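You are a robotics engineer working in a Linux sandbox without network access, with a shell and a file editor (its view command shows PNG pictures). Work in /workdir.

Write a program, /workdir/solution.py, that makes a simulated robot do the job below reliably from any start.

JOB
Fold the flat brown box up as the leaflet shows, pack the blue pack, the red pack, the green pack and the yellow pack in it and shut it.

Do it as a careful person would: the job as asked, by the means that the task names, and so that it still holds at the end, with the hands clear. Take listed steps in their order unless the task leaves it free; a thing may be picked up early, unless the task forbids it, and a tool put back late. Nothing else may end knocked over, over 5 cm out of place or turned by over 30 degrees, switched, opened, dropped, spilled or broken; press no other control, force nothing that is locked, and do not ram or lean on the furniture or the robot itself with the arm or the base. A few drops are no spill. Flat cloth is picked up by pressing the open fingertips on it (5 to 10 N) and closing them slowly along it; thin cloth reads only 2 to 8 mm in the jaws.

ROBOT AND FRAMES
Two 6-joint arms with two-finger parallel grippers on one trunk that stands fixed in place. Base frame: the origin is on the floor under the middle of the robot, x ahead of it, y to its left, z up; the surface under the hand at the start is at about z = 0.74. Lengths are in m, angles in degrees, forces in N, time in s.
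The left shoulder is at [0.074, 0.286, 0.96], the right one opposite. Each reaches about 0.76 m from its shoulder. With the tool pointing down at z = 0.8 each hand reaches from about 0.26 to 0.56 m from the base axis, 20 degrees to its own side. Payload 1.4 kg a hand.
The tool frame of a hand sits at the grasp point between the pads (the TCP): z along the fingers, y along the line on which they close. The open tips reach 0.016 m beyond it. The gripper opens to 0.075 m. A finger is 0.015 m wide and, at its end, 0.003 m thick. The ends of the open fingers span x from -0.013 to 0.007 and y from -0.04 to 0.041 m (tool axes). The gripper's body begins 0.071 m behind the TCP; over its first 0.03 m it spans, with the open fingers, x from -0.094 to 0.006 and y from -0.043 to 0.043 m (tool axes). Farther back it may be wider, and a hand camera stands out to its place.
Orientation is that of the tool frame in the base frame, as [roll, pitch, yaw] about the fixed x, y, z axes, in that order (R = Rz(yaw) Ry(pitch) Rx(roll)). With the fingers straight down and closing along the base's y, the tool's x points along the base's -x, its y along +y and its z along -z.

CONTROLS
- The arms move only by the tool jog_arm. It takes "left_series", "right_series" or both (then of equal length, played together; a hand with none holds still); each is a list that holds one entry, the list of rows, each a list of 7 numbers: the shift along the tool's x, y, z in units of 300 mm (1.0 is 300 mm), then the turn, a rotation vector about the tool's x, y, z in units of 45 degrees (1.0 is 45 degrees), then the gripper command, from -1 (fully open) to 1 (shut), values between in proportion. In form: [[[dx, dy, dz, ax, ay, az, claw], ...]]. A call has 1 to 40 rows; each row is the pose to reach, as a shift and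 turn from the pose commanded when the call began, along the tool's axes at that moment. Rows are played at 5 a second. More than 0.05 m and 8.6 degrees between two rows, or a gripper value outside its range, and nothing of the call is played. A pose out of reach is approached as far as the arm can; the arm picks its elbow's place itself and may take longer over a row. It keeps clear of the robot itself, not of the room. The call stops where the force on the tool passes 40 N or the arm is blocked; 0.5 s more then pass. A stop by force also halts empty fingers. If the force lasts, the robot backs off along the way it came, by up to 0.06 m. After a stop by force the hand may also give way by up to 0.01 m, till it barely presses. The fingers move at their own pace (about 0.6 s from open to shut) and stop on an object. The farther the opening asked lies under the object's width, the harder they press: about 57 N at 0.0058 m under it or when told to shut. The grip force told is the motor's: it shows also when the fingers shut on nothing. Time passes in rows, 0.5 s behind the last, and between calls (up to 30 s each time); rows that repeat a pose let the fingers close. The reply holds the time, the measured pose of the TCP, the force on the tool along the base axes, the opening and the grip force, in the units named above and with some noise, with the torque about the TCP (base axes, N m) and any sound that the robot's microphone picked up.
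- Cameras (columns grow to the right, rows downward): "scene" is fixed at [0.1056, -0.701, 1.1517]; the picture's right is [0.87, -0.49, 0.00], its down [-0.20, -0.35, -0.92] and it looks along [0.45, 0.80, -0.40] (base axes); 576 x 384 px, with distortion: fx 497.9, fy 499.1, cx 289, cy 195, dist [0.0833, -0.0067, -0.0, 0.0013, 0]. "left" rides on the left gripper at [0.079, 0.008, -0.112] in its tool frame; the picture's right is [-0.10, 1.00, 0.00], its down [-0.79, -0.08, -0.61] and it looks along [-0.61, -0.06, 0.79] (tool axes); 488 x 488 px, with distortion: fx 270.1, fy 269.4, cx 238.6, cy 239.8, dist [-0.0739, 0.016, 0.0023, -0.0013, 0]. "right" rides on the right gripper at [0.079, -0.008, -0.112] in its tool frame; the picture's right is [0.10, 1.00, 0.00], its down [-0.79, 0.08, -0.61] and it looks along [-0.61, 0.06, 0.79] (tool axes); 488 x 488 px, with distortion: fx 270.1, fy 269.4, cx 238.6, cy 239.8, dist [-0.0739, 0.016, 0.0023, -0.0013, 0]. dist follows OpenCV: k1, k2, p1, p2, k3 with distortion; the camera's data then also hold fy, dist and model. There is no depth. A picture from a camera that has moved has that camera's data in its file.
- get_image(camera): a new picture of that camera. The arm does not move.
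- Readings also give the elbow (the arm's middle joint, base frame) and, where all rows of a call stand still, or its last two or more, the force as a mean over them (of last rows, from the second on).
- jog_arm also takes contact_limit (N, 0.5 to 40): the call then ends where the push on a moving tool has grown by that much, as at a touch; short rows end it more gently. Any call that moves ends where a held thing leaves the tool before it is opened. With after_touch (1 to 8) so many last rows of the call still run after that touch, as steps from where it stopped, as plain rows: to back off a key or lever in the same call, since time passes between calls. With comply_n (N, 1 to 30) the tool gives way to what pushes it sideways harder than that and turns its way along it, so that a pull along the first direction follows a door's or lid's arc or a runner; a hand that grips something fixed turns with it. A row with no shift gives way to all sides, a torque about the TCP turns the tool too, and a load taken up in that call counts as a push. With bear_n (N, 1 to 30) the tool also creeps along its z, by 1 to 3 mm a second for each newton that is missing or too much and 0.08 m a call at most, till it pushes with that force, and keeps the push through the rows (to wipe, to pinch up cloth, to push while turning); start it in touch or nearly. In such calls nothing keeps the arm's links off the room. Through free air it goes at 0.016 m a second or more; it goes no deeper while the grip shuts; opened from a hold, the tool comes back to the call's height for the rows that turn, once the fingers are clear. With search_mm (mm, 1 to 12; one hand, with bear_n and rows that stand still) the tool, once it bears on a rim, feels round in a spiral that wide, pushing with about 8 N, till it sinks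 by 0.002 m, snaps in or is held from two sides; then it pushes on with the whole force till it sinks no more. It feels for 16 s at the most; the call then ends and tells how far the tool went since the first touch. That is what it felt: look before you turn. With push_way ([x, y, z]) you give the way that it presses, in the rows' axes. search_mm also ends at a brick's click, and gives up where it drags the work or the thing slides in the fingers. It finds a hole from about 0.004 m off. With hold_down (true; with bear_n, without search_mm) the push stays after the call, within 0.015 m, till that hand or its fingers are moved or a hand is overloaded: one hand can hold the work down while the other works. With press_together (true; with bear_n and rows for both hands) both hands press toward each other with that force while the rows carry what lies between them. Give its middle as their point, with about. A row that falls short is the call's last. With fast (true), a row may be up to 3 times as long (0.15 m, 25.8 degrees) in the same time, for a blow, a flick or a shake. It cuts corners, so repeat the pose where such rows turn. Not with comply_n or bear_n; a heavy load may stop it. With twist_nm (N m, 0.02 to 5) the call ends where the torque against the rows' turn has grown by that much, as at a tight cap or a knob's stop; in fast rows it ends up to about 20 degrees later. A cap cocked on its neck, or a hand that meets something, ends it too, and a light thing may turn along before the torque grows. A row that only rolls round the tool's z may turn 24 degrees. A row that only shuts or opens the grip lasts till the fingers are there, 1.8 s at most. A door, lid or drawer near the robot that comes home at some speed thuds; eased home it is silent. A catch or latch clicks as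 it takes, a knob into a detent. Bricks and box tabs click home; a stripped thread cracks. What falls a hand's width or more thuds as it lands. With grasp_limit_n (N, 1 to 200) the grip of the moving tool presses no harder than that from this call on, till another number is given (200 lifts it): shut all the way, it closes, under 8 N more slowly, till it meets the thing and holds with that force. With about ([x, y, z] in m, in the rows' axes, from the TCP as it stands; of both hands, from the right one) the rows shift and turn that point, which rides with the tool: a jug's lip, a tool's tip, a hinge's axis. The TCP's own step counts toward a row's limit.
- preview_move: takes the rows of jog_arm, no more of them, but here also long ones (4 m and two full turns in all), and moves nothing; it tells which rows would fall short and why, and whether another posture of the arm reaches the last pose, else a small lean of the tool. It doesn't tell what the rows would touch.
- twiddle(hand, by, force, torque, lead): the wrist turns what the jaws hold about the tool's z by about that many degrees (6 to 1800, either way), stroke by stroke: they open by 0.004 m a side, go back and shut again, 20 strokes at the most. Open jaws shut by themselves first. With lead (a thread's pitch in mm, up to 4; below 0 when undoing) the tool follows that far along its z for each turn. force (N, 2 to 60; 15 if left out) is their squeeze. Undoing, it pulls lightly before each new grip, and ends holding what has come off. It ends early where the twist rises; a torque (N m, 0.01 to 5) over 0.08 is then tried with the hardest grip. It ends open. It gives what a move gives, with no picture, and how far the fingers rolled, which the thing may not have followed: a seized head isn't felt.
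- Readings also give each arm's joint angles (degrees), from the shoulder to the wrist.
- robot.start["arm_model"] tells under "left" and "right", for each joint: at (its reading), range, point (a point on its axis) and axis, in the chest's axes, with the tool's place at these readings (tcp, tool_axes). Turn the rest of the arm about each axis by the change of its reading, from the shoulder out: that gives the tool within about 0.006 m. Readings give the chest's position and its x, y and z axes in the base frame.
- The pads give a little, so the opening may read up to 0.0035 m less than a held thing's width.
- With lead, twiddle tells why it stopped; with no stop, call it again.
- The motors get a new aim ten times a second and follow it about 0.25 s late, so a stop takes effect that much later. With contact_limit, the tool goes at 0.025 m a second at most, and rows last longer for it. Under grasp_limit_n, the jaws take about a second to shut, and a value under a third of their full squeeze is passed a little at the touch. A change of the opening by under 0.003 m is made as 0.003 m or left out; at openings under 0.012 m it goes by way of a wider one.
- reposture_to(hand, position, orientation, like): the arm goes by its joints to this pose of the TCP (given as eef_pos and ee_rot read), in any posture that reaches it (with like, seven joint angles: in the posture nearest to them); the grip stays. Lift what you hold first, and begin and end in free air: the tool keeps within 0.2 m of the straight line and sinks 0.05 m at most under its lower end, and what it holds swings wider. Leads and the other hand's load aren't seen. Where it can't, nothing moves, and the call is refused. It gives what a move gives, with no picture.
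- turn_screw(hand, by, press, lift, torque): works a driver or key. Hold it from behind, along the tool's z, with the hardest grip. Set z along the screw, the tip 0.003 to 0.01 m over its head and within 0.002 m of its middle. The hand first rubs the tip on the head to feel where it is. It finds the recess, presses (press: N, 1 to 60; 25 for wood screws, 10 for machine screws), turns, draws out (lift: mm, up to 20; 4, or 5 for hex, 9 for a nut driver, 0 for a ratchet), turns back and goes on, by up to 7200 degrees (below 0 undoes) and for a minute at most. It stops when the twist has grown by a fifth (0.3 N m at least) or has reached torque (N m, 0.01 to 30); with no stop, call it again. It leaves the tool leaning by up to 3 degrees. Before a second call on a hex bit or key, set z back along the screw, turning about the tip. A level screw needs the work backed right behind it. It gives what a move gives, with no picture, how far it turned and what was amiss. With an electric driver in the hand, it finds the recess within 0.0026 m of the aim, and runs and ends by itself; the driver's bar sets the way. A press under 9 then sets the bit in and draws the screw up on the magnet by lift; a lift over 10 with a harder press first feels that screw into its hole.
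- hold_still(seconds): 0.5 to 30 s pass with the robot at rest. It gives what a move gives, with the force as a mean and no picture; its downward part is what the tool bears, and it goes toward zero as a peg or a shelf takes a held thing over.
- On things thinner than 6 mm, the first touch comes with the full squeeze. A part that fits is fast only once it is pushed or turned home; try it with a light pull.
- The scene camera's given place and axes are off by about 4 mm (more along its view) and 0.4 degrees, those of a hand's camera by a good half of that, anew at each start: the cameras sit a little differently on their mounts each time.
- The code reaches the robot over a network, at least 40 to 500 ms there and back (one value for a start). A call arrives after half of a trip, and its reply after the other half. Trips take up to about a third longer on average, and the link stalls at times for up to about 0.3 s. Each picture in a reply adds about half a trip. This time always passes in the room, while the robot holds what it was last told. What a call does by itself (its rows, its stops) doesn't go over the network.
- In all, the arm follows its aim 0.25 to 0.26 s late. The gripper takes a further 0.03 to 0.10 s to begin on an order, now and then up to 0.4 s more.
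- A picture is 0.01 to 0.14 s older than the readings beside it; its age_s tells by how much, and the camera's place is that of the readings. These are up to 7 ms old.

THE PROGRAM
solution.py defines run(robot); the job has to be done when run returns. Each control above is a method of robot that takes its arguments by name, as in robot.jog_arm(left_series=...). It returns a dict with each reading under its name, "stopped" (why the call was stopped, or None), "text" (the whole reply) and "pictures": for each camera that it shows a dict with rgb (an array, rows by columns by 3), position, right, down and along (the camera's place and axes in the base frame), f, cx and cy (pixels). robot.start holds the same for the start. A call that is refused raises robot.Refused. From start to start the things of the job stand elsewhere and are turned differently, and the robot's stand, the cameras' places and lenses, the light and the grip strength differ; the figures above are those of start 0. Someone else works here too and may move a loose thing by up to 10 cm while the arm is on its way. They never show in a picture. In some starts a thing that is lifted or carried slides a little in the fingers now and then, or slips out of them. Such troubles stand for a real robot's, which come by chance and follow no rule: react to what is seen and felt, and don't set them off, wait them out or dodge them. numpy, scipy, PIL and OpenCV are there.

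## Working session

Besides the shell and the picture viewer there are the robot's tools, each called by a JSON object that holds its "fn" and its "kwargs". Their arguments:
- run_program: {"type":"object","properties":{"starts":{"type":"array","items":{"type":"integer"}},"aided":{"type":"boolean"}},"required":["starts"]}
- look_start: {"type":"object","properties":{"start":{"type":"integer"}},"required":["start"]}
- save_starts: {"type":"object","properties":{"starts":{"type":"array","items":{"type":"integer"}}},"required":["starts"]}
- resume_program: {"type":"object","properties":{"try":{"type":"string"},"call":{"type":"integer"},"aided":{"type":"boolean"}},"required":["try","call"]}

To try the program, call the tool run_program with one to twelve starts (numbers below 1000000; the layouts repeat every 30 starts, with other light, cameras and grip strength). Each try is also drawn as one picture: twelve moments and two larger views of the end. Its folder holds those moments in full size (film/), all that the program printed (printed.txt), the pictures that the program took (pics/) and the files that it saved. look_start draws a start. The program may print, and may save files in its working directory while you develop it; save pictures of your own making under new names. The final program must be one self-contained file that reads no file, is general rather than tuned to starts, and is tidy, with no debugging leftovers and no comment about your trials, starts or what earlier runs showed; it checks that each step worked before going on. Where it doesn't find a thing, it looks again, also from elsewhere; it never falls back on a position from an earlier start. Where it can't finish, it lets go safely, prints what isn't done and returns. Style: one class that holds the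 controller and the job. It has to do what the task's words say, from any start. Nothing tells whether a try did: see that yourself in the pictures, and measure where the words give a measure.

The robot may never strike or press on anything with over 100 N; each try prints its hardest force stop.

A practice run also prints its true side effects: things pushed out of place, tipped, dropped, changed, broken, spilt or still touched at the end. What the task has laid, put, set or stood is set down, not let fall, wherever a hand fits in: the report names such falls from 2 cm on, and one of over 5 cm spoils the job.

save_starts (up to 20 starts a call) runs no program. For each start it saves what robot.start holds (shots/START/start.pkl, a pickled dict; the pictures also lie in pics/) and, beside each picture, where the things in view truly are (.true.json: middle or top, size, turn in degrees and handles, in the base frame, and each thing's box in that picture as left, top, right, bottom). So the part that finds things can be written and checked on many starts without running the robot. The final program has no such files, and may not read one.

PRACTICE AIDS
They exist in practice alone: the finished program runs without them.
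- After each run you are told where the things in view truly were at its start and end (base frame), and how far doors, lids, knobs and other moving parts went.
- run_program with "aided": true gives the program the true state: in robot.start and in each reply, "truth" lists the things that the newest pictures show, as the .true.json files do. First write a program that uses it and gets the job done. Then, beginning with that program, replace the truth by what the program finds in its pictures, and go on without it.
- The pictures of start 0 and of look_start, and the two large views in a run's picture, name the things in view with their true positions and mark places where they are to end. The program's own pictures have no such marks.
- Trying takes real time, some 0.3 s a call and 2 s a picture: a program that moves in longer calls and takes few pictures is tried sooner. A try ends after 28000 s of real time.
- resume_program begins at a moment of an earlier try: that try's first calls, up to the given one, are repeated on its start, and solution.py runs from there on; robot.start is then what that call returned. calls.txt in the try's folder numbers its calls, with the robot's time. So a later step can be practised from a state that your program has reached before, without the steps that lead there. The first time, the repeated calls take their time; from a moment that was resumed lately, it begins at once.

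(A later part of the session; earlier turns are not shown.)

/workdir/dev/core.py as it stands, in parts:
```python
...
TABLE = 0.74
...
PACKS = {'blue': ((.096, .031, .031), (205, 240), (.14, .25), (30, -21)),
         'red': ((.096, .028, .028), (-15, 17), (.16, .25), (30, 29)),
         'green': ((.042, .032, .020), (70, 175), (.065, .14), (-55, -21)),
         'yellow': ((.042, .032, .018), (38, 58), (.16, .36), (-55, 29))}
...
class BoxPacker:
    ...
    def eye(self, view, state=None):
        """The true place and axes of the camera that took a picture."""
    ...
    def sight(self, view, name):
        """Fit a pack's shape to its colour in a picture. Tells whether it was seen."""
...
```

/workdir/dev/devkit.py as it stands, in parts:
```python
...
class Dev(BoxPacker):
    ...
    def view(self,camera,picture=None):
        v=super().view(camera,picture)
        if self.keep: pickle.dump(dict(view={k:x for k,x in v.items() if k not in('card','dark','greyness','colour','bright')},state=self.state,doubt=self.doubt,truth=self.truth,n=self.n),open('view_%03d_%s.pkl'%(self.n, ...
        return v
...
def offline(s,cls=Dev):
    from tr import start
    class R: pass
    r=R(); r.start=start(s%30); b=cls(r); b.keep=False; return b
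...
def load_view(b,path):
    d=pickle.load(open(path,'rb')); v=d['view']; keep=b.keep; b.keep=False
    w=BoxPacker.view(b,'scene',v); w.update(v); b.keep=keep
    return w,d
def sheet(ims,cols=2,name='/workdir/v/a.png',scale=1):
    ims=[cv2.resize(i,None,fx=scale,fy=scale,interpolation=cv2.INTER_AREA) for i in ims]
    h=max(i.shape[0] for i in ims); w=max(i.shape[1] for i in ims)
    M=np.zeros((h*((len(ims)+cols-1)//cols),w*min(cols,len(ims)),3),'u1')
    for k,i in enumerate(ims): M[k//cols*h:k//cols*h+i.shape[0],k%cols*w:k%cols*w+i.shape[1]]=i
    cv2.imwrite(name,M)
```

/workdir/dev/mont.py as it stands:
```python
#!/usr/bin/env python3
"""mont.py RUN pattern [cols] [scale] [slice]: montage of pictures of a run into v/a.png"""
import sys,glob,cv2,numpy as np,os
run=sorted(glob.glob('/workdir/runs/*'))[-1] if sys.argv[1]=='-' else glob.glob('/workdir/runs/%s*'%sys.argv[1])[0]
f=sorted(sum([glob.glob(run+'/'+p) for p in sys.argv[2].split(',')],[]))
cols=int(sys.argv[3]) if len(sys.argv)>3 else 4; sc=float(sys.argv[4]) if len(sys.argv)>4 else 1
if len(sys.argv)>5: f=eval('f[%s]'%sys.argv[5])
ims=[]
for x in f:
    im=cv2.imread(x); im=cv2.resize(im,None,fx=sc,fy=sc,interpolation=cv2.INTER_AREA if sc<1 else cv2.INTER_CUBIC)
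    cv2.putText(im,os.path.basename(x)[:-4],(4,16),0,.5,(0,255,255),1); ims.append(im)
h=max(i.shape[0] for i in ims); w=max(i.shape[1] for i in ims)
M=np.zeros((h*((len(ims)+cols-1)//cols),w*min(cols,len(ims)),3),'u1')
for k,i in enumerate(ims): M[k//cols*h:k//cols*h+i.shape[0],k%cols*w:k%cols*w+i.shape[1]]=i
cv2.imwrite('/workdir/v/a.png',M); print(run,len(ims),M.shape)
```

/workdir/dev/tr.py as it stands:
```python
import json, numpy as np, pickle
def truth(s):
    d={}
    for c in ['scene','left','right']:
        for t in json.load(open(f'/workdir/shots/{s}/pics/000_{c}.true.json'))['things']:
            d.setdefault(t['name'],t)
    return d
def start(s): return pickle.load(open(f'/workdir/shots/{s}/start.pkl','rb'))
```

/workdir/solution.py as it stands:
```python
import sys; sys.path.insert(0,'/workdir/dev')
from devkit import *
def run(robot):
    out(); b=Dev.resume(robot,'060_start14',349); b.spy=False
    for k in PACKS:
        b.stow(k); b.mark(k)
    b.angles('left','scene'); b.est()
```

```bash
cd /workdir && ./o
```

```text
#### /workdir/runs/063_start14
    364 blue miss 0.35 [ 0.2762 -0.3016] 119 0.031 ('true', [0.277, -0.298, 0.755], 119.0, 0, 'err', array([-0.8, -3.6]))
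down 365 r tip [-107.4 -497.8   -1.4] err [0. 0. 0.] rot [0. 0. 0.] F [ 0. -0.  3.] w 54.0 N 0.0
gripped 366 r tip [-107.  -498.6   -1.9] err [0. 0. 0.] rot [0. 0. 0.] F [-0.  0.  2.] w 30.2 N 12.2
carried 367 r tip [   7.7 -201.3   45.2] err [0. 0. 0.] rot [0. 0. 0.] F [-3. -2. -1.] w 30.2 N 12.8
set 368 r tip [   4.6 -205.     1.2] err [0. 0. 0.] rot [0. 0. 0.] F [-0. -0.  0.] w 30.2 N 12.6
    370 blue miss 0.34 [ 0.4071 -0.0224] 88 0.031 ('true', [0.408, -0.02, 0.755], 88.0, 0, 'err', array([-0.9, -2.4]))
    376 blue miss 0.31 [ 0.406  -0.0235] 88 0.031 ('true', [0.408, -0.02, 0.755], 88.0, 0, 'err', array([-2. , -3.5]))
down 377 l tip [   0.8 -206.3    4.7] err [0. 0. 0.] rot [0. 0. 0.] F [-0.  0.  1.] w 56.6 N 0.1
gripped 378 l tip [   1.1 -205.9    4.8] err [0. 0. 0.] rot [0. 0. 0.] F [-1.  1.  1.] w 30.2 N 13.7
carried 379 l tip [ 28.2 -19.4  59.4] err [0. 0. 0.] rot [0. 0. 0.] F [ 2. -0. -0.] w 30.2 N 13.3
set 380 l tip [ 28.  -21.    5.9] err [0. 0. 0.] rot [0. 0. 0.] F [0. 0. 3.] w 30.2 N 12.8
    382 blue miss 0.31 [0.4496 0.1605] 175 0.031 ('true', [0.449, 0.162, 0.758], 175.0, 0, 'err', array([ 0.6, -1.5]))
MARK 382 blue t 746.8
    385 red miss 0.44 [ 0.4545 -0.2246] 82 0.028 ('true', [0.456, -0.223, 0.754], 81.0, 0, 'err', array([-1.5, -1.6]))
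down 386 r tip [  64.4 -404.2    3.2] err [0. 0. 0.] rot [0. 0. 0.] F [-0. -1.  0.] w 51.5 N 0.1
gripped 387 r tip [  64.3 -404.2    1.9] err [0. 0. 0.] rot [0. 0. 0.] F [ 0. -0.  1.] w 27.2 N 12.7
carried 388 r tip [  -2.2 -158.    44.6] err [0. 0. 0.] rot [0. 0. 0.] F [-2. -1.  0.] w 27.2 N 12.5
set 389 r tip [  -0.7 -163.6    5.9] err [0. 0. 0.] rot [0. 0. 0.] F [2. 1. 4.] w 27.4 N 13.0
    391 red miss 0.27 [0.4049 0.0153] 172 0.028 ('true', [0.407, 0.02, 0.754], 172.0, 0, 'err', array([-2.1, -4.7]))
    397 red miss 0.28 [0.407  0.0185] 172 0.028 ('true', [0.407, 0.02, 0.754], 172.0, 0, 'err', array([-0. , -1.5]))
down 398 l tip [  -0.6 -161.8    4.6] err [0. 0. 0.] rot [0. 0. 0.] F [ 0. -1.  0.] w 51.5 N 0.1
gripped 399 l tip [  -0.6 -161.6    4.7] err [0. 0. 0.] rot [0. 0. 0.] F [-1.  0.  1.] w 27.4 N 11.7
carried 400 l tip [26.1 33.1 59.7] err [0. 0. 0.] rot [0. 0. 0.] F [-0. -0. -2.] w 27.4 N 11.9
set 401 l tip [29.3 29.   7.3] err [0. 0. 0.] rot [0. 0. 0.] F [-0.  0.  4.] w 27.4 N 12.6
  TROUBLE 403 the red pack is not where it was put
MARK 405 red t 793.0
    410 green miss 0.72 [ 0.3146 -0.1839] 179 0.02 ('true', [0.317, -0.181, 0.75], 179.0, 0, 'err', array([-2.4, -2.9]))
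down 411 l tip [ -75.8 -374.2    6.4] err [0. 0. 0.] rot [0. 0. 0.] F [-1. -0.  4.] w 56.8 N 0.0
gripped 412 l tip [ -73.3 -379.1    6.2] err [0. 0. 0.] rot [0. 0. 0.] F [-0. -1.  2.] w 31.2 N 12.4
carried 413 l tip [-56.9 -17.9  62.8] err [0. 0. 0.] rot [0. 0. 0.] F [ 2. -1. -1.] w 31.2 N 13.7
set 414 l tip [-60.5 -19.3   8.3] err [0. 0. 0.] rot [0. 0. 0.] F [0. 1. 1.] w 31.2 N 13.3
    416 green miss 0.43 [0.3656 0.1684] 175 0.02 ('true', [0.367, 0.17, 0.753], 175.0, 0, 'err', array([-1.4, -1.6]))
MARK 416 green t 815.8
    419 yellow miss 0.41 [ 0.3822 -0.1841] 22 0.018 ('true', [0.385, -0.183, 0.749], 22.0, 0, 'err', array([-2.8, -1.1]))
down 420 r tip [ -11.1 -369.1    2.6] err [0. 0. 0.] rot [0. 0. 0.] F [1. 1. 1.] w 57.0 N 0.1
gripped 421 r tip [ -13.2 -369.8    1.7] err [0. 0. 0.] rot [0. 0. 0.] F [0. 0. 1.] w 31.4 N 7.7
carried 422 r tip [ -39.5 -166.7   45.6] err [0. 0. 0.] rot [0. 0. 0.] F [-2. -3. -0.] w 31.0 N 13.6
set 423 r tip [ -41.5 -168.5    2.3] err [0. 0. 0.] rot [0. 0. 0.] F [-1. -0.  3.] w 31.0 N 13.4
    425 yellow miss 0.34 [0.3703 0.0194] 21 0.018 ('true', [0.373, 0.021, 0.749], 21.0, 0, 'err', array([-2.7, -1.6]))
    431 yellow miss 0.3 [0.3713 0.0182] 21 0.018 ('true', [0.373, 0.021, 0.749], 21.0, 0, 'err', array([-1.7, -2.8]))
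down 432 l tip [ -38.3 -168.     3.6] err [0. 0. 0.] rot [0. 0. 0.] F [ 1. -0.  1.] w 57.2 N 0.1
gripped 433 l tip [ -38.2 -167.1    3.4] err [0. 0. 0.] rot [0. 0. 0.] F [-0.  1.  1.] w 31.2 N 13.9
carried 434 l tip [-57.2  28.9  61.9] err [0. 0. 0.] rot [0. 0. 0.] F [ 2. -1. -1.] w 31.0 N 13.1
set 435 l tip [-57.1  28.5   5.3] err [0. 0. 0.] rot [0. 0. 0.] F [-0.  0.  0.] w 31.0 N 13.4
    437 yellow miss 0.8 [0.3714 0.2157] 174 0.018 ('true', [0.37, 0.218, 0.752], 175.0, 0, 'err', array([ 1.4, -2.3]))
MARK 437 yellow t 858.2
    439 true ([0.422, 0.183, 0.741], -5.0, 0) LLW 100 LBE 89 BW 41 IW 93 WT 86 LFE 90 FW 89 LS 89 RBE 90
    est [0.95 0.94] [0.4226 0.1836] -4.7 FW 89 WT 86 IW 179 BW 41 LF 62 LS 89 LFE 90 LBE 85 LLW 89 RS 89 RFE 90 RBE 91 RLW 93
```

```bash
cd /workdir && ls runs/063*/pics | grep png | tr '\n' ' '; python3 dev/mont.py 063 'pics/*left.png' 4 .8 '-12:'
```

```text
407_left.png 410_right.png 413_left.png 416_right.png 418_right.png 420_right.png 422_right.png 429_right.png 432_left.png 433_scene.png 435_left.png 441_left.png 444_right.png 450_right.png 454_left.png 455_scene.png 457_left.png 463_left.png 465_left.png 467_left.png 468_scene.png 470_left.png 476_left.png 479_right.png 485_right.png 489_left.png 490_scene.png 492_left.png 498_left.png 499_left.png 500_scene.png /workdir/runs/063_start14 12 (1170, 1560, 3)
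```

View /workdir/v/a.png

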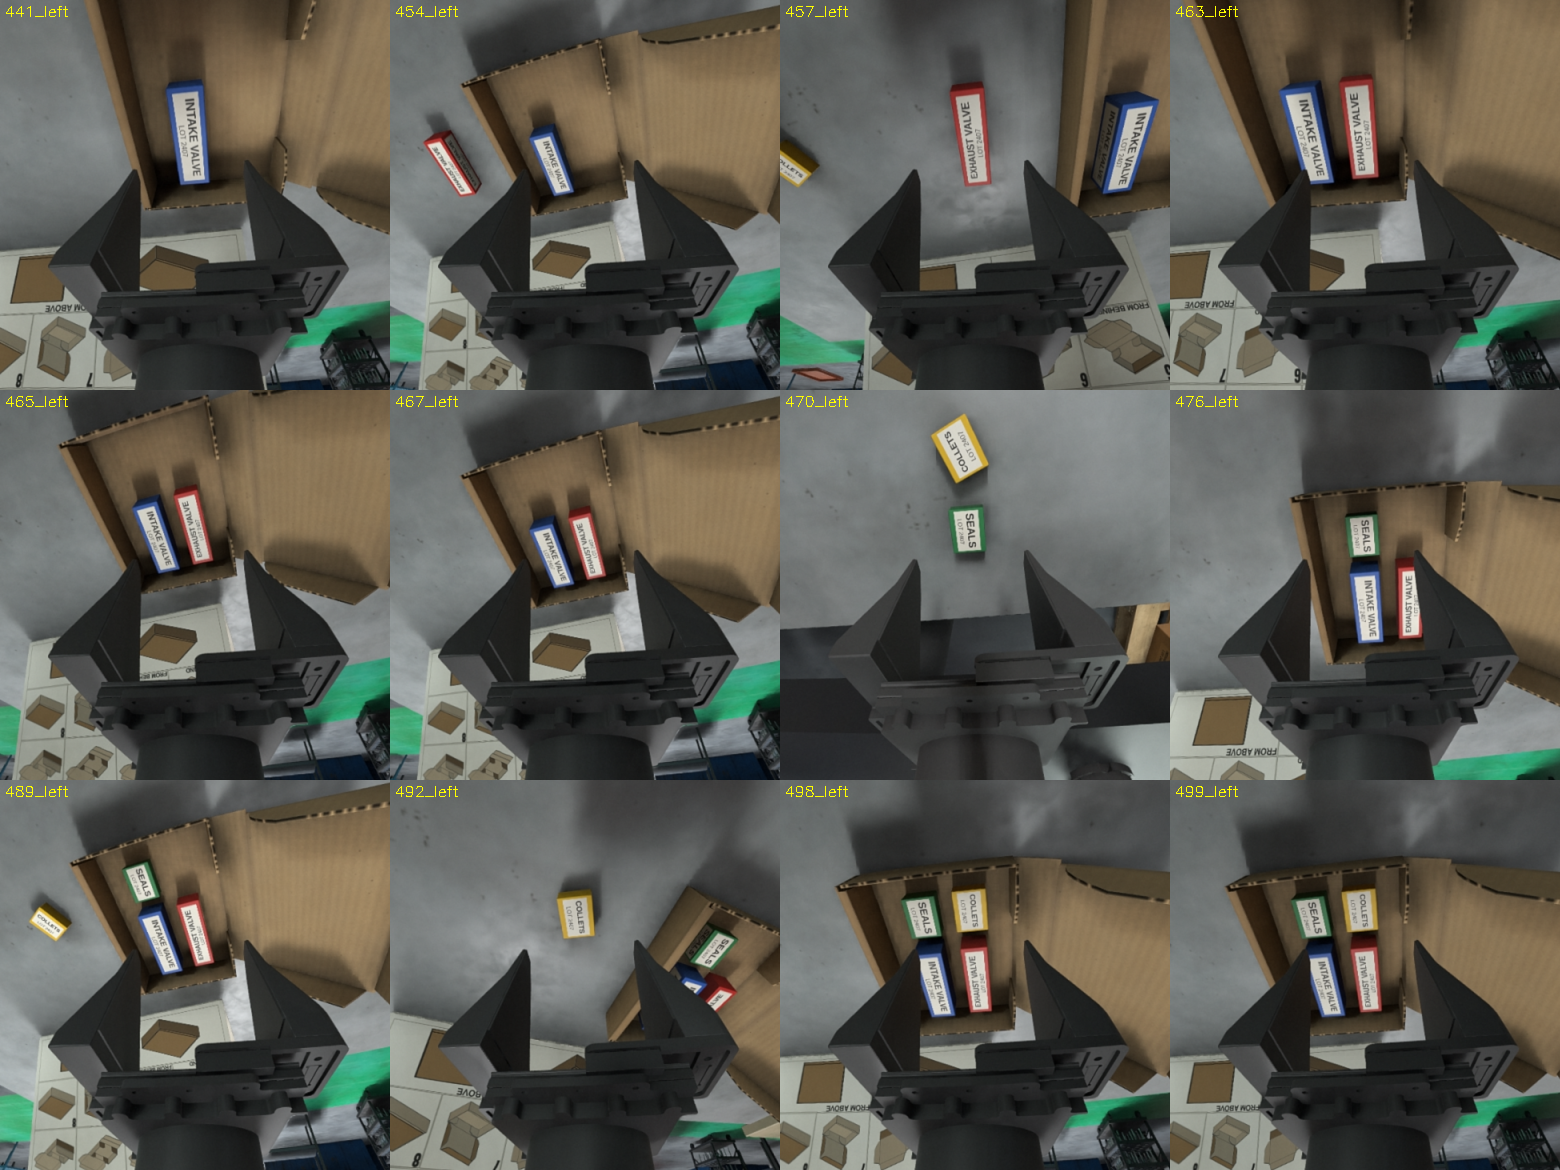

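```bash
cd /workdir && cat > dev/p7.py <<'E'
import sys; sys.path.insert(0,'/workdir/dev')
from devkit import *
b=offline(14); ims=[]
for f in sorted(glob.glob('/workdir/runs/063*/view_*left.pkl')):
    v,d=load_view(b,f); b.state=d['state']
    sm=cv2.GaussianBlur(v['rgb'].astype('f4'),(0,0),1)
    print(f[-12:],(v['colour'].mean((0,1))/sm.mean((0,1))).round(3),[(k[0],b.sight(v,k),float(b.miss)) for k in PACKS])
    if d['n'] in(403,437):
        hue = cv2.cvtColor(v['colour'], cv2.COLOR_RGB2HSV)[..., 0]
        vivid = np.ptp(v['colour'], axis=2) / (v['colour'].max(2) + 25)
        im=v['rgb'][...,::-1].copy()
        for k,c in zip(PACKS,((255,0,0),(0,0,255),(0,255,0),(0,255,255))):
            _,(lo,hi),(rim,core),_=PACKS[k]; im[((hue-lo)%360<hi-lo)&(vivid>rim)]=c
        ims.append(im)
sheet(ims,2,scale=1.4)
E
python3 dev/p7.py
```

```text
355_left.pkl [1.027 0.986 0.989] [('b', False, 9.0), ('r', np.False_, 1.18), ('g', False, 9.0), ('y', np.True_, 0.72)]
373_left.pkl [1.023 0.987 0.991] [('b', np.True_, 0.44), ('r', np.False_, 2.12), ('g', False, 9.0), ('y', False, 9.0)]
376_left.pkl [1.023 0.987 0.991] [('b', np.True_, 0.31), ('r', np.False_, 1.62), ('g', np.True_, 1.04), ('y', np.True_, 0.34)]
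382_left.pkl [1.026 0.985 0.991] [('b', np.True_, 0.31), ('r', False, 9.0), ('g', np.False_, 24.8), ('y', False, 9.0)]
394_left.pkl [1.024 0.985 0.991] [('b', np.True_, 0.32), ('r', np.True_, 0.37), ('g', False, 9.0), ('y', False, 9.0)]
397_left.pkl [1.01  0.985 1.006] [('b', np.True_, 0.49), ('r', np.True_, 0.28), ('g', np.False_, 1.28), ('y', np.True_, 0.97)]
403_left.pkl [1.016 0.983 1.002] [('b', np.True_, 0.48), ('r', np.False_, 2.13), ('g', False, 9.0), ('y', False, 9.0)]
405_left.pkl [1.022 0.984 0.995] [('b', np.True_, 0.31), ('r', np.True_, 0.49), ('g', False, 9.0), ('y', False, 9.0)]
407_left.pkl [1.027 0.985 0.989] [('b', np.True_, 0.32), ('r', np.True_, 0.53), ('g', False, 9.0), ('y', False, 9.0)]
410_left.pkl [1.025 0.987 0.989] [('b', False, 9.0), ('r', False, 9.0), ('g', np.True_, 0.72), ('y', np.True_, 0.86)]
416_left.pkl [1.02  0.988 0.993] [('b', np.True_, 0.45), ('r', np.True_, 0.6), ('g', np.True_, 0.43), ('y', False, 9.0)]
428_left.pkl [1.025 0.984 0.992] [('b', np.True_, 0.4), ('r', np.True_, 0.47), ('g', np.True_, 0.52), ('y', np.True_, 0.41)]
431_left.pkl [1.018 0.987 0.995] [('b', np.False_, 2.06), ('r', np.False_, 1.76), ('g', np.True_, 0.8), ('y', np.True_, 0.3)]
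437_left.pkl [1.024 0.984 0.993] [('b', np.True_, 0.54), ('r', np.True_, 0.5), ('g', np.True_, 0.47), ('y', np.True_, 0.8)]
```

View /workdir/v/a.png

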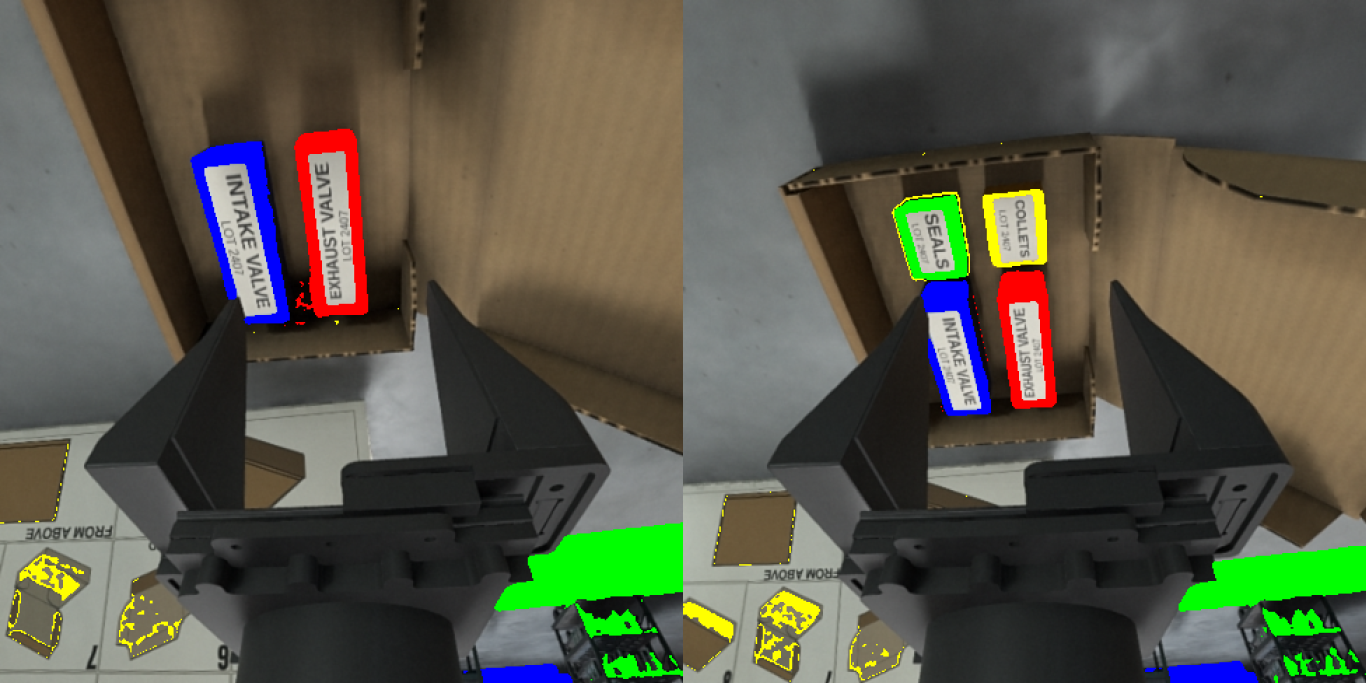

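```bash
cd /workdir && cat > dev/p8.py <<'E'
import sys; sys.path.insert(0,'/workdir/dev')
from devkit import *
from tr import *
res={k:([],[]) for k in PACKS}
for s in range(30):
    b=offline(s); T=truth(s)
    for cam in('right','left','scene'):
        v=b.view(cam,b.robot.start['pictures'][cam]); eye=b.eye(v)
        hue = cv2.cvtColor(v['colour'], cv2.COLOR_RGB2HSV)[..., 0]
        vivid = np.ptp(v['colour'], axis=2) / (v['colour'].max(2) + 25)
        for k in PACKS:
            _,(lo,hi),(rim,core),_=PACKS[k]; mask=((hue-lo)%360<hi-lo)&(vivid>rim)
            count, parts = cv2.connectedComponents(cv2.dilate(mask.astype('u1'), np.ones((5, 5), 'u1')))
            for part in range(1,count):
                patch=mask&(parts==part)
                if patch.sum()<15: continue
                pixels = np.argwhere(patch)[:, ::-1]
                ray = eye[1] @ np.r_[(pixels.mean(0) - [v['cx'], v['cy']]) / v['f'], 1]
                spot = eye[0] + ray * (TABLE + .01 - eye[0][2]) / min(ray[2], -.01)
                if np.abs(spot - [.5, -.05, TABLE]).max() > .5: continue
                true=np.linalg.norm(spot[:2]-T[k+' pack']['centre'][:2])<.07
                res[k][true*1].append((round(float(np.sort(vivid[patch])[-6]),2),s,cam[0],int(patch.sum()),*spot[:2].round(2).tolist()))
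for k in PACKS: print(k,'\n false',sorted(res[k][0])[::-1][:12],'\n true',[r[:4] for r in sorted(res[k][1])[:12]])
E
python3 dev/p8.py
```

```text
blue 
 false [(0.52, 1, 'l', 731, 0.3, -0.16), (0.4, 9, 'r', 23, 0.28, 0.02), (0.4, 0, 's', 705, 0.21, 0.2), (0.39, 5, 's', 509, 0.23, 0.09), (0.39, 5, 's', 27, 0.24, 0.29), (0.38, 22, 's', 1057, 0.27, -0.02), (0.38, 10, 'r', 1251, 0.33, -0.42), (0.37, 26, 's', 1098, 0.21, 0.36), (0.37, 26, 'l', 176, 0.35, 0.03), (0.37, 5, 's', 385, 0.24, -0.13), (0.36, 18, 'l', 629, 0.26, -0.15), (0.36, 13, 'l', 855, 0.28, -0.15)] 
 true [(0.19, 9, 'l', 17), (0.31, 11, 's', 214), (0.33, 23, 's', 243), (0.34, 20, 'r', 114), (0.44, 16, 'l', 194), (0.47, 1, 'r', 1147), (0.47, 15, 's', 105), (0.48, 1, 's', 149), (0.49, 25, 'l', 872), (0.49, 25, 's', 168), (0.5, 6, 'r', 1466), (0.5, 7, 'r', 571)]
red 
 false [(0.6, 23, 'l', 268, 0.42, -0.27), (0.4, 4, 'l', 52, 0.69, -0.36)] 
 true [(0.3, 27, 's', 92), (0.36, 28, 's', 180), (0.37, 18, 'l', 188), (0.47, 13, 'l', 273), (0.48, 5, 'r', 721), (0.52, 2, 'l', 34), (0.52, 28, 'l', 639), (0.53, 4, 'l', 215), (0.53, 6, 'r', 941), (0.53, 11, 's', 238), (0.54, 4, 's', 121), (0.54, 5, 'l', 610)]
green 
 false [(0.65, 23, 'l', 5346, 0.94, -0.49), (0.65, 4, 'r', 1885, 0.94, 0.38), (0.65, 1, 'l', 6630, 0.84, -0.42), (0.64, 2, 'r', 3316, 0.95, 0.44), (0.63, 22, 'l', 5921, 0.97, -0.35), (0.63, 11, 'l', 4961, 0.91, -0.35), (0.63, 6, 'l', 6965, 0.96, -0.5), (0.63, 3, 'l', 3539, 0.97, -0.46), (0.62, 17, 'l', 6116, 0.89, -0.44), (0.61, 6, 'r', 1756, 0.8, 0.03), (0.6, 5, 'r', 1655, 0.93, -0.03), (0.59, 24, 'r', 3345, 0.93, -0.23)] 
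 true [(0.07, 23, 'r', 32), (0.11, 5, 'l', 34), (0.13, 16, 'r', 91), (0.14, 13, 'l', 62), (0.15, 7, 's', 128), (0.18, 20, 's', 135), (0.18, 21, 's', 125), (0.23, 22, 'l', 112), (0.24, 2, 'r', 279), (0.26, 1, 'r', 442), (0.26, 29, 'l', 201), (0.27, 25, 'r', 488)]
yellow 
 false [(0.68, 20, 's', 2348, 0.27, -0.5), (0.64, 16, 's', 2403, 0.21, -0.52), (0.62, 26, 's', 743, 0.29, -0.36), (0.62, 18, 'l', 289, 0.5, -0.26), (0.62, 11, 's', 2617, 0.26, -0.33), (0.59, 3, 's', 919, 0.23, -0.03), (0.55, 21, 's', 116, 0.22, -0.06), (0.54, 19, 's', 338, 0.2, 0.05), (0.5, 28, 's', 414, 0.2, -0.01), (0.5, 27, 's', 907, 0.22, -0.06), (0.46, 29, 's', 949, 0.19, -0.11), (0.46, 7, 's', 204, 0.2, 0.09)] 
 true [(0.29, 28, 's', 73), (0.4, 2, 'l', 60), (0.47, 2, 'r', 213), (0.48, 0, 's', 371), (0.51, 3, 'r', 401), (0.51, 12, 's', 95), (0.52, 4, 's', 87), (0.52, 5, 'r', 308), (0.52, 19, 'r', 142), (0.52, 25, 's', 113), (0.52, 26, 's', 101), (0.53, 1, 'l', 397)]
```

```bash
cd /workdir && ls runs/050* | grep -v -e mark_ -e view_ ; for r in 047 048 049 050; do echo "== $r"; cat runs/$r*/solution.py 2>/dev/null || cat runs/$r*/program.py; done; ./o 050 | cut -c1-200 | head -50
```

```text
calls.txt
film
film.png
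out.txt
pics
printed.txt
solution.py
== 047
import sys; sys.path.insert(0,'/workdir/dev')
from devkit import *
def run(robot):
    out(); b=Dev.resume(robot,'042_start14',206)
    b.pin('left',-56,15,b.way(Y),22); b.show('left','pin'); b.mark('pinned')
    b.roll('right',-60)
    b.withdraw('left')
    spot=b.at(78,-73,51)
    axes=b.stance('left',[spot+Z*.05,spot],-Z,(b.way(X),-b.way(X))); print(axes)
    b.move(left=[(b.at(50,15,110),),(spot+Z*.04,axes,.003)],hold=2); b.angles('left'); b.mark('over')
    b.move(left=[(spot+Z*.01,),(spot,)],step=.005,hold=1); b.note('left','touch')
    for f in (6,14,22,30):
        b.move(left=(spot,None,None,f*(.06*X-Z)),hold=4); b.note('left','press')
    b.mark('pressed')
    for N,f in ((20,5),(10,5),(10,15),(6,15),(12,25)):
        b.move(right=(None,None,0,-f*Z),hold=8,grasp_limit_n=N); b.show('right','light'); b.note('left','press')
    b.move(left=(spot,None,None,np.zeros(3)),hold=2); b.note('left','off')
    b.withdraw('left'); b.withdraw('right'); b.angles('left','right')
== 048
import sys; sys.path.insert(0,'/workdir/dev')
from devkit import *
def run(robot):
    out(); b=Dev.resume(robot,'047_start14',230)
    spot=b.at(84,-73,51)
    b.move(left=[(spot+Z*.01,),(spot,)],step=.005,hold=1); b.note('left','touch')
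    b.move(left=(spot,None,None,23*(.06*X-Z)),hold=4); b.note('left','press')
    b.mark('pressed')
    for N,f in ((25,5),(15,3),(10,3),(10,10),(6,8)):
        b.move(right=(None,None,0,-f*Z),hold=15,grasp_limit_n=N); b.show('right','light %d %d'%(N,f)); b.note('left','press')
    b.call('hold_still',seconds=15); b.note('left','held')
    try:
        b.move(left=(spot,None,None,29*(.06*X-Z)),hold=15); b.note('left','press')
    except Trouble as t: print(t)
    b.move(left=(spot,None,None,np.zeros(3)),hold=2); b.note('left','off')
    b.withdraw('left'); b.withdraw('right'); b.angles('left','right')
== 049
import sys; sys.path.insert(0,'/workdir/dev')
from devkit import *
def run(robot):
    out(); b=Dev.resume(robot,'048_start14',234)
    spot=b.at(84,-73,51)
    for N,f in ((20,7),(14,7),(10,7),(10,12),(6,12)):
        b.move(right=(None,None,0,-f*Z),hold=15,grasp_limit_n=N); b.show('right','light %d %d'%(N,f)); b.note('left','press')
    b.call('hold_still',seconds=15); b.note('left','held')
    try:
        b.move(left=(spot,None,None,29*(.06*X-Z)),hold=15); b.note('left','press')
    except Trouble as t: print(t)
    b.move(left=(spot,None,None,np.zeros(3)),hold=2); b.note('left','off')
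    b.withdraw('left'); b.withdraw('right'); b.angles('left','right')
== 050
import sys; sys.path.insert(0,'/workdir/dev')
from devkit import *
def run(robot):
    out(); b=Dev.resume(robot,'048_start14',234)
    spot=b.at(84,-73,51)
    b.move(right=(None,None,0,-14*Z),hold=15,grasp_limit_n=7); b.show('right','light'); b.note('left','press')
    b.withdraw('left'); b.park('left'); b.withdraw('right'); b.park('right')
    for k,a in (('front wall',90),('wall top',90),('inner wall',90),('left side',89),('right side',89),('left front ear',90),('right front ear',90)): b.state[FOLD[k]]=np.radians(a); b.bent.discard(k)
    b.survey('left',here=False); b.angles(); b.est(); b.mark('locked')
    for name in ('left lid wing','right lid wing','lid flap'):
        print('==',name)
        try: b.crease('left',name,88)
        except Trouble as t: print('FAILED',t)
        print(b.last_site); b.mark(name)
#### /workdir/runs/050_start14
  call 235 None ['heard: click, click']
light 235 r tip [-57.1 -73.5   8.9] err [ 2.9 -2.  -9.1] rot [-0.7 -0.7 -0.2] F [ 1.  1. 10.] w 9.3 N 6.6
press 235 l tip [ 82.  -73.1  43.4] err [-2.  -0.1 -7.6] rot [-0.   0.3 -0.1] F [-1. -1. 23.] w 4.0 N 0.0
    236 true ([0.406, 0.19, 0.742], -1.0, 0) LBE 74 IW 95 WT 85 LFE 90 FW 90 LS 89 RFE 90 RS 89 RBE 79
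    243 true ([0.406, 0.189, 0.742], -1.0, 0) LBE 74 IW 93 WT 86 LFE 90 FW 89 LS 89 RFE 90 RS 89 RBE 79
    est [0.9  0.93] [0.405  0.1885] -0.4 FW 90 WT 90 IW 180 LS 89 LFE 90 LBE 80 RS 89 RFE 90 RBE 78
MARK 243 locked t 447.6
== left lid wing
top 246 l tip [-87.6 202.4  12.5] err [-4.5  2.4 -6.7] rot [0.8 1.1 0.1] F [-6.  0. 28.] w 45.8 N 9.2
    247 true ([0.408, 0.189, 0.742], -1.0, 0) LLW 59 LBE 74 LFE 90 LS 89 RS 89 RBE 79
    250 true ([0.409, 0.187, 0.742], -1.0, 0) LLW 31 LBE 74 IW 93 WT 86 LFE 90 FW 89 LS 89 RFE 90 RS 89 RBE 79
    est [0.93 0.9 ] [0.4067 0.19  ] -1.0 FW 90 WT 90 IW 180 LS 89 LFE 90 LBE 80 LLW 26 RS 89 RFE 90 RBE 78
top 252 l tip [-64.7 201.9   1.7] err [ 14.6   1.9 -17.6] rot [ 1.2 -3.3  0.8] F [-5. -0. 25.] w 11.2 N 9.2
    253 true ([0.408, 0.188, 0.742], -1.0, 0) LLW 160 LBE 74 LFE 90 LS 89 RS 89 RBE 79
    256 true ([0.408, 0.187, 0.742], -1.0, 0) LLW 81 LBE 74 IW 93 WT 86 LFE 90 FW 89 LS 89 RFE 90 RS 89 RBE 79
    est [0.95 0.9 ] [0.4058 0.1888] -1.0 FW 90 WT 90 IW 180 LS 89 LFE 90 LBE 80 LLW 83 RS 89 RFE 90 RBE 78
closed 258 l tip [-57.8 199.1   2.4] err [-2.  -0.9 -4.4] rot [-0.5  0.5  1.1] F [-7.  1. 26.] w 18.4 N 0.2
    259 true ([0.408, 0.187, 0.742], -1.0, 0) LLW 160 LBE 74 LFE 90 LS 89 RS 89 RBE 79
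flat 260 l tip [-57.8 198.    2.2] err [-1.5 -2.  -3.4] rot [0.2 0.1 0.9] F [-4.  1. 24.] w 18.1 N 0.0
    261 true ([0.408, 0.187, 0.742], -1.0, 0) LLW 166 LBE 74 LFE 90 LS 89 RS 89 RBE 79
flat 262 l tip [-59.1 198.6   1.1] err [-2.6 -1.4 -3.2] rot [ 0.3 -0.   0.9] F [-4.  0. 24.] w 18.1 N 0.1
    263 true ([0.408, 0.187, 0.742], -1.0, 0) LLW 172 LBE 74 LFE 90 LS 89 RS 89 RBE 79
flat 264 l tip [-59.  198.7   2.1] err [-2.4 -1.3 -1.2] rot [0.5 0.5 0.7] F [-3.  1. 24.] w 19.8 N 2.4
    265 true ([0.408, 0.187, 0.742], -1.0, 0) LLW 172 LBE 74 LFE 90 LS 89 RS 89 RBE 79
    268 true ([0.408, 0.187, 0.742], -1.0, 0) LLW 100 LBE 74 IW 93 WT 86 LFE 90 FW 89 LS 89 RFE 90 RS 89 RBE 79
    est [0.98 0.93] [0.4069 0.1891] -0.6 FW 90 WT 90 IW 180 LS 89 LFE 90 LBE 80 LLW 103 RS 89 RFE 90 RBE 78
(array([-92., 200.,   0.]), (1, 0), 36)
MARK 268 left lid wing t 495.4
== right lid wing
top 271 l tip [ 61.6 197.2  -0.1] err [-21.5  -2.8 -19.3] rot [-1.2  4.5  0.2] F [ 5.  1. 20.] w 25.3 N 0.1
    272 true ([0.41, 0.188, 0.742], -1.0, 0) LLW 100 LBE 74 RLW 21 IW 93 LS 89 RS 89 RBE 79
    275 true ([0.41, 0.188, 0.742], -1.0, 0) LLW 100 LBE 74 RLW 21 IW 93 WT 86 LFE 90 FW 89 LS 89 RFE 90 RS 89 RBE 79
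    est [0.81 0.93] [0.4103 0.1887] -1.0 FW 90 WT 90 IW 180 LS 89 LFE 90 LBE 80 LLW 101 RS 89 RFE 90 RBE 78 RLW 20
top 277 l tip [ 63.2 196.8   1.8] err [-17.6  -3.2 -17.4] rot [-1.5  3.7 -0. ] F [ 6.  2. 18.] w 24.9 N 0.0
    278 true ([0.412, 0.188, 0.742], -1.0, 0) LLW 100 LBE 74 RLW 123 IW 93 LS 89 RS 89 RBE 79
    281 true ([0.412, 0.189, 0.742], -2.0, 0) LLW 100 LBE 74 RLW 64 IW 93 WT 86 LFE 90 FW 89 LS 89 RFE 90 RS 89 RBE 79
    est [0.8  0.93] [0.4118 0.1902] -1.3 FW 90 WT 90 IW 180 LS 89 LFE 90 LBE 80 LLW 101 RS 89 RFE 90 RBE 77 RLW 65
closed 283 l tip [ 50.9 197.4   1. ] err [-4.8 -2.6 -5.9] rot [-0.9  0.8  0.1] F [ 4.  0. 21.] w 19.4 N 0.1
    284 true ([0.411, 0.188, 0.742], -1.0, 0) LLW 100 LBE 74 RLW 154 IW 93 LS 89 RS 89 RBE 79
flat 285 l tip [ 49.7 196.4  -4.5] err [ -6.5  -3.6 -10.1] rot [-1.4  1.8  0. ] F [ 1. -0. 25.] w 18.8 N 0.0
    286 true ([0.411, 0.188, 0.742], -1.0, 0) LLW 100 LBE 74 RLW 161 IW 93 LS 89 RS 89 RBE 79
flat 287 l tip [ 51.1 196.2  -5.9] err [ -5.4  -3.8 -10.2] rot [-1.7  1.6  0.1] F [ 1. -0. 25.] w 18.8 N 0.0
    288 true ([0.411, 0.188, 0.742], -1.0, 0) LLW 100 LBE 74 RLW 169 IW 93 LS 89 RS 89 RBE 79
flat 289 l tip [ 52.  196.5  -5.1] err [-4.5 -3.5 -8.4] rot [-1.5  0.8  0.4] F [-1.  0. 25.] w 19.9 N 0.8
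    290 true ([0.411, 0.188, 0.742], -1.0, 0) LLW 100 LBE 74 RLW 172 IW 93 LS 89 RS 89 RBE 79
    293 true ([0.41, 0.188, 0.742], -1.0, 0) LLW 100 LBE 74 RLW 99 IW 93 WT 86 LFE 90 FW 89 LS 89 RFE 90 RS 89 RBE 79
    est [0.82 0.93] [0.4102 0.1895] -0.7 FW 90 WT 90 IW 180 LS 89 LFE 90 LBE 80 LLW 101 RS 89 RFE 90 RBE 77 RLW 100
(array([ 92., 200.,   0.]), (1, 0), 36)
MARK 293 right lid wing t 543.6
```

```bash
cd /workdir && for r in 041 042; do echo "== $r"; cat runs/$r*/solution.py; done; ./o 042 | cut -c1-170 | head -14;  ./o 047 | cut -c1-170 | head -40; cat runs/059*/solution.py runs/060*/solution.py
```

```text
== 041
import sys; sys.path.insert(0,'/workdir/dev')
from devkit import *
def run(robot):
    out(); b=Dev.resume(robot,'040_start14',243); b.state[FOLD['wall top']]=np.radians(8); b.state[FOLD['inner wall']]=np.radians(82); b.state[FOLD['left side']]=np.radians(84); b.bent.discard('wall top')
    b.pin('left',40,b.way(Y)); b.show('left','pin')
    b.roll('right'); b.angles('right')
    b.withdraw('left'); b.angles('left'); b.mark('rolled')
== 042
import sys; sys.path.insert(0,'/workdir/dev')
from devkit import *
def run(robot):
    out(); b=Dev.resume(robot,'040_start14',197); b.state[FOLD['wall top']]=np.radians(6); b.state[FOLD['inner wall']]=np.radians(19); b.bent.discard('wall top')
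    b.bring(.19); b.mark('brought')
    b.pin('left',40,b.way(Y),24); b.show('left','pin'); b.mark('pinned')
    b.roll('right'); b.angles('right')
    b.withdraw('left'); b.angles('left'); b.mark('rolled')
#### /workdir/runs/042_start14
gripped 200 l tip [-103.8    1.1   16.4] err [0. 0. 0.] rot [0. 0. 0.] F [-0. -0.  1.] w 15.0 N 0.1
    201 true ([0.4, 0.264, 0.742], -1.0, 0) LBE 81 IW 19 WT 6 LFE 82 LS 83 RFE 77 RS 82
slid 202 l tip [-88.7 -74.9  19.4] err [0. 0. 0.] rot [0. 0. 0.] F [ 0.  1. -0.] w 2.3 N 32.2
    203 true ([0.406, 0.19, 0.743], 0.0, 1) LBE 81 IW 19 WT 6 LFE 82 LS 89 RFE 77 RS 82
    206 true ([0.406, 0.19, 0.742], 0.0, 0) LBE 81 IW 19 WT 6 LFE 82 LS 84 RFE 77 RS 82 RBE 79
    est [0.81 0.77] [0.4022 0.1918] -0.4 WT 6 IW 21 LS 85 LFE 83 LBE 80 RS 83 RFE 79 RBE 77
MARK 206 brought t 381.7
pin 208 l tip [-0.6 43.2  0. ] err [-0.6  3.2 -3. ] rot [ 0.9 -0.2  0.1] F [-3.  2. 26.] w 2.9 N 0.0
MARK 208 pinned t 389.1
lean 20 -1
down 210 r tip [  -3.7 -185.6    2.4] err [0. 0. 0.] rot [0. 0. 0.] F [-1. -2.  1.] w 3.8 N 0.1
    211 true ([0.407, 0.19, 0.741], -1.0, 0) LBE 81 IW 19 WT 6 LFE 82 LS 84 RS 83 RBE 79
roll 212 r tip [   2.4 -164.3    7.1] err [ 2.4 -5.1  2.1] rot [ 0.1 -0.1 -0.4] F [-2. -5.  2.] w 3.6 N 0.1
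#### /workdir/runs/047_start14
pin camera side [-1.      0.0067 -0.    ]
pin 208 l tip [-58.1  15.9   1.6] err [-2.1  0.9 -1.4] rot [0.4 0.4 0.3] F [ 0.  4. 24.] w 2.9 N 0.1
MARK 208 pinned t 387.8
lean 25 -1
down 210 r tip [ -60.6 -186.5    2.8] err [0. 0. 0.] rot [0. 0. 0.] F [-1. -0.  2.] w 3.8 N 0.0
    211 true ([0.406, 0.19, 0.741], 0.0, 0) LBE 80 IW 19 WT 6 LFE 82 LS 84 RFE 77 RS 82 RBE 79
lifted 212 r tip [-55.3 -94.4  60.7] err [4.7 3.7 6.4] rot [ 1.8 -0.7 -0.1] F [-1. -2.  0.] w 50.0 N 0.0
    213 true ([0.406, 0.19, 0.741], 0.0, 0) LBE 80 IW 30 WT 13 LFE 88 FW 82 LS 82 RFE 87 RS 77 RBE 79
roll 214 r tip [-55.3 -84.2  59.2] err [4.7 2.2 4.2] rot [ 1.2 -0.8 -0.3] F [-1. -3.  3.] w 50.2 N 0.6
    215 true ([0.406, 0.19, 0.741], 0.0, 0) LBE 80 IW 30 WT 13 LFE 91 FW 90 LS 82 RFE 92 RS 77 RBE 79
roll 216 r tip [-55.5 -79.   50.5] err [ 4.5 -0.5  2.5] rot [ 0.7 -0.4 -0.6] F [-1. -2.  7.] w 50.3 N 1.1
    217 true ([0.406, 0.19, 0.741], 0.0, 0) LBE 80 IW 44 WT 20 LFE 94 FW 91 LS 82 RFE 94 RS 77 RBE 79
roll 218 r tip [-56.  -77.5  41.9] err [ 4.  -3.6  4.6] rot [ 0.1  0.1 -0.7] F [-1. -4. 13.] w 47.9 N 1.8
    219 true ([0.406, 0.19, 0.741], 0.0, 0) LBE 79 IW 74 WT 16 LFE 95 FW 91 LS 82 RFE 93 RS 78 RBE 79
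roll 220 r tip [-55.8 -76.   39.3] err [ 4.2 -3.   9.8] rot [ 0.2  0.  -0.3] F [-2. -4. 15.] w 42.0 N 1.4
    221 true ([0.406, 0.19, 0.741], 0.0, 0) LBE 79 IW 89 WT 18 LFE 94 FW 91 LS 82 RFE 92 RS 80 RBE 79
roll 222 r tip [-54.1 -66.3  31.8] err [5.9 6.5 8.8] rot [ 1.7 -0.7  0.2] F [-1. -1. 10.] w 33.8 N 1.6
    223 true ([0.406, 0.19, 0.741], 0.0, 0) LBE 79 IW 105 WT 19 LFE 90 FW 89 LS 82 RFE 90 RS 82 RBE 79
roll 224 r tip [-53.5 -66.4  30.1] err [ 6.5  6.5 10.8] rot [ 1.5 -1.2 -0.1] F [-1. -2.  9.] w 25.3 N 9.2
    225 true ([0.406, 0.19, 0.741], 0.0, 0) LBE 79 IW 114 WT 24 LFE 90 FW 89 LS 84 RFE 90 RS 84 RBE 79
squeezed 226 r tip [-54.2 -70.5  29.3] err [ 5.8  1.  11.3] rot [ 0.6 -1.1 -0.8] F [-1. -4.  9.] w 12.3 N 38.4
    227 true ([0.406, 0.19, 0.741], 0.0, 0) LBE 79 IW 125 WT 41 LFE 90 FW 90 LS 87 RFE 90 RS 87 RBE 79
MARK 227 squeezed t 410.9
[[ 0.0067  1.      0.    ]
 [ 1.     -0.0067  0.    ]
 [ 0.      0.     -1.    ]]
    230 true ([0.406, 0.19, 0.742], -1.0, 0) LBE 74 BW -1 IW 122 WT 57 LFE 90 FW 91 LS 88 RFE 90 RS 88 RBE 79
MARK 230 over t 421.6
touch 231 l tip [ 77.8 -72.4  52.7] err [0. 0. 0.] rot [0. 0. 0.] F [1. 1. 0.] w 4.0 N 0.0
    232 true ([0.406, 0.19, 0.742], -1.0, 0) LBE 74 BW -1 IW 122 WT 57 LFE 90 FW 91 LS 88 RFE 90 RS 88 RBE 79
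press 233 l tip [ 78.  -73.1  48.8] err [-0.  -0.1 -2.2] rot [-0.2  0.1 -0. ] F [-2.  1.  5.] w 4.0 N 0.1
    234 true ([0.406, 0.19, 0.742], -1.0, 0) LBE 74 BW -1 IW 122 WT 57 LFE 90 FW 91 LS 88 RFE 90 RS 88 RBE 79
press 235 l tip [ 77.4 -73.6  47.7] err [-0.6 -0.6 -3.3] rot [-0.1  0.4  0.1] F [-2.  1. 14.] w 4.0 N 0.1
    236 true ([0.406, 0.19, 0.742], -1.0, 0) LBE 74 BW -1 IW 122 WT 57 LFE 90 FW 91 LS 88 RFE 90 RS 88 RBE 79
press 237 l tip [ 77.  -73.5  46.4] err [-1.  -0.5 -4.6] rot [0.  0.6 0.1] F [-3.  1. 22.] w 4.0 N 0.2
    238 true ([0.406, 0.19, 0.742], -1.0, 0) LBE 74 BW -1 IW 122 WT 58 LFE 90 FW 91 LS 88 RFE 90 RS 88 RBE 79
  call 239 None ['left hand out of reach, approached as far as the arm can: row 2 (row 2: the arm would meet the other arm; short by 0.009 m and 1.0 degrees)']
    b.move(left=(spot,None,None,f*(.06*X-Z)),hold=4); b.note('left','press')
    ~~~~~~^^^^^^^^^^^^^^^^^^^^^^^^^^^^^^^^^^^^^^^^^^
import sys; sys.path.insert(0,'/workdir/dev')
from devkit import *
def run(robot):
    out(); b=Dev.resume(robot,'050_start14',293)
    b.crease('left','lid flap',60,125); b.mark('flap')
    for e in ('left back ear','right back ear'): b.fold_ear('left',e,85)
    b.mark('ears')
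    b.pin('right',-45,15,b.way(-Y),16,28)
    b.lift_back('left')
    b.move(right=[(None,None,None,np.zeros(3)),(b.at(-45,-15,75),),(b.at(-45,-70,110),)])
    b.angles('scene','left'); b.take_truth(); b.mark('raised')
    b.close_lid()
    b.angles('scene','left'); b.call('hold_still',seconds=20); b.angles('scene','left'); b.mark('shut')
import sys; sys.path.insert(0,'/workdir/dev')
from devkit import *
def run(robot):
    out(); b=Dev.resume(robot,'059_start14',334)
    b.swing('left',b.at(86,167,90),tool_axes(-Z,X))
    b.pin('right',-30,10,b.way(-Y),18,42,b.way(X)); b.note('right','pinned')
    b.lift_back('left')
    b.move(right=[(None,None,None,np.zeros(3)),(b.at(-30,-30,70),),(b.at(-30,-80,110),)])
    b.angles('scene','left'); b.take_truth(); b.mark('raised')
    b.close_lid()
    b.angles('scene','left'); b.call('hold_still',seconds=20); b.angles('scene','left'); b.mark('shut')
```

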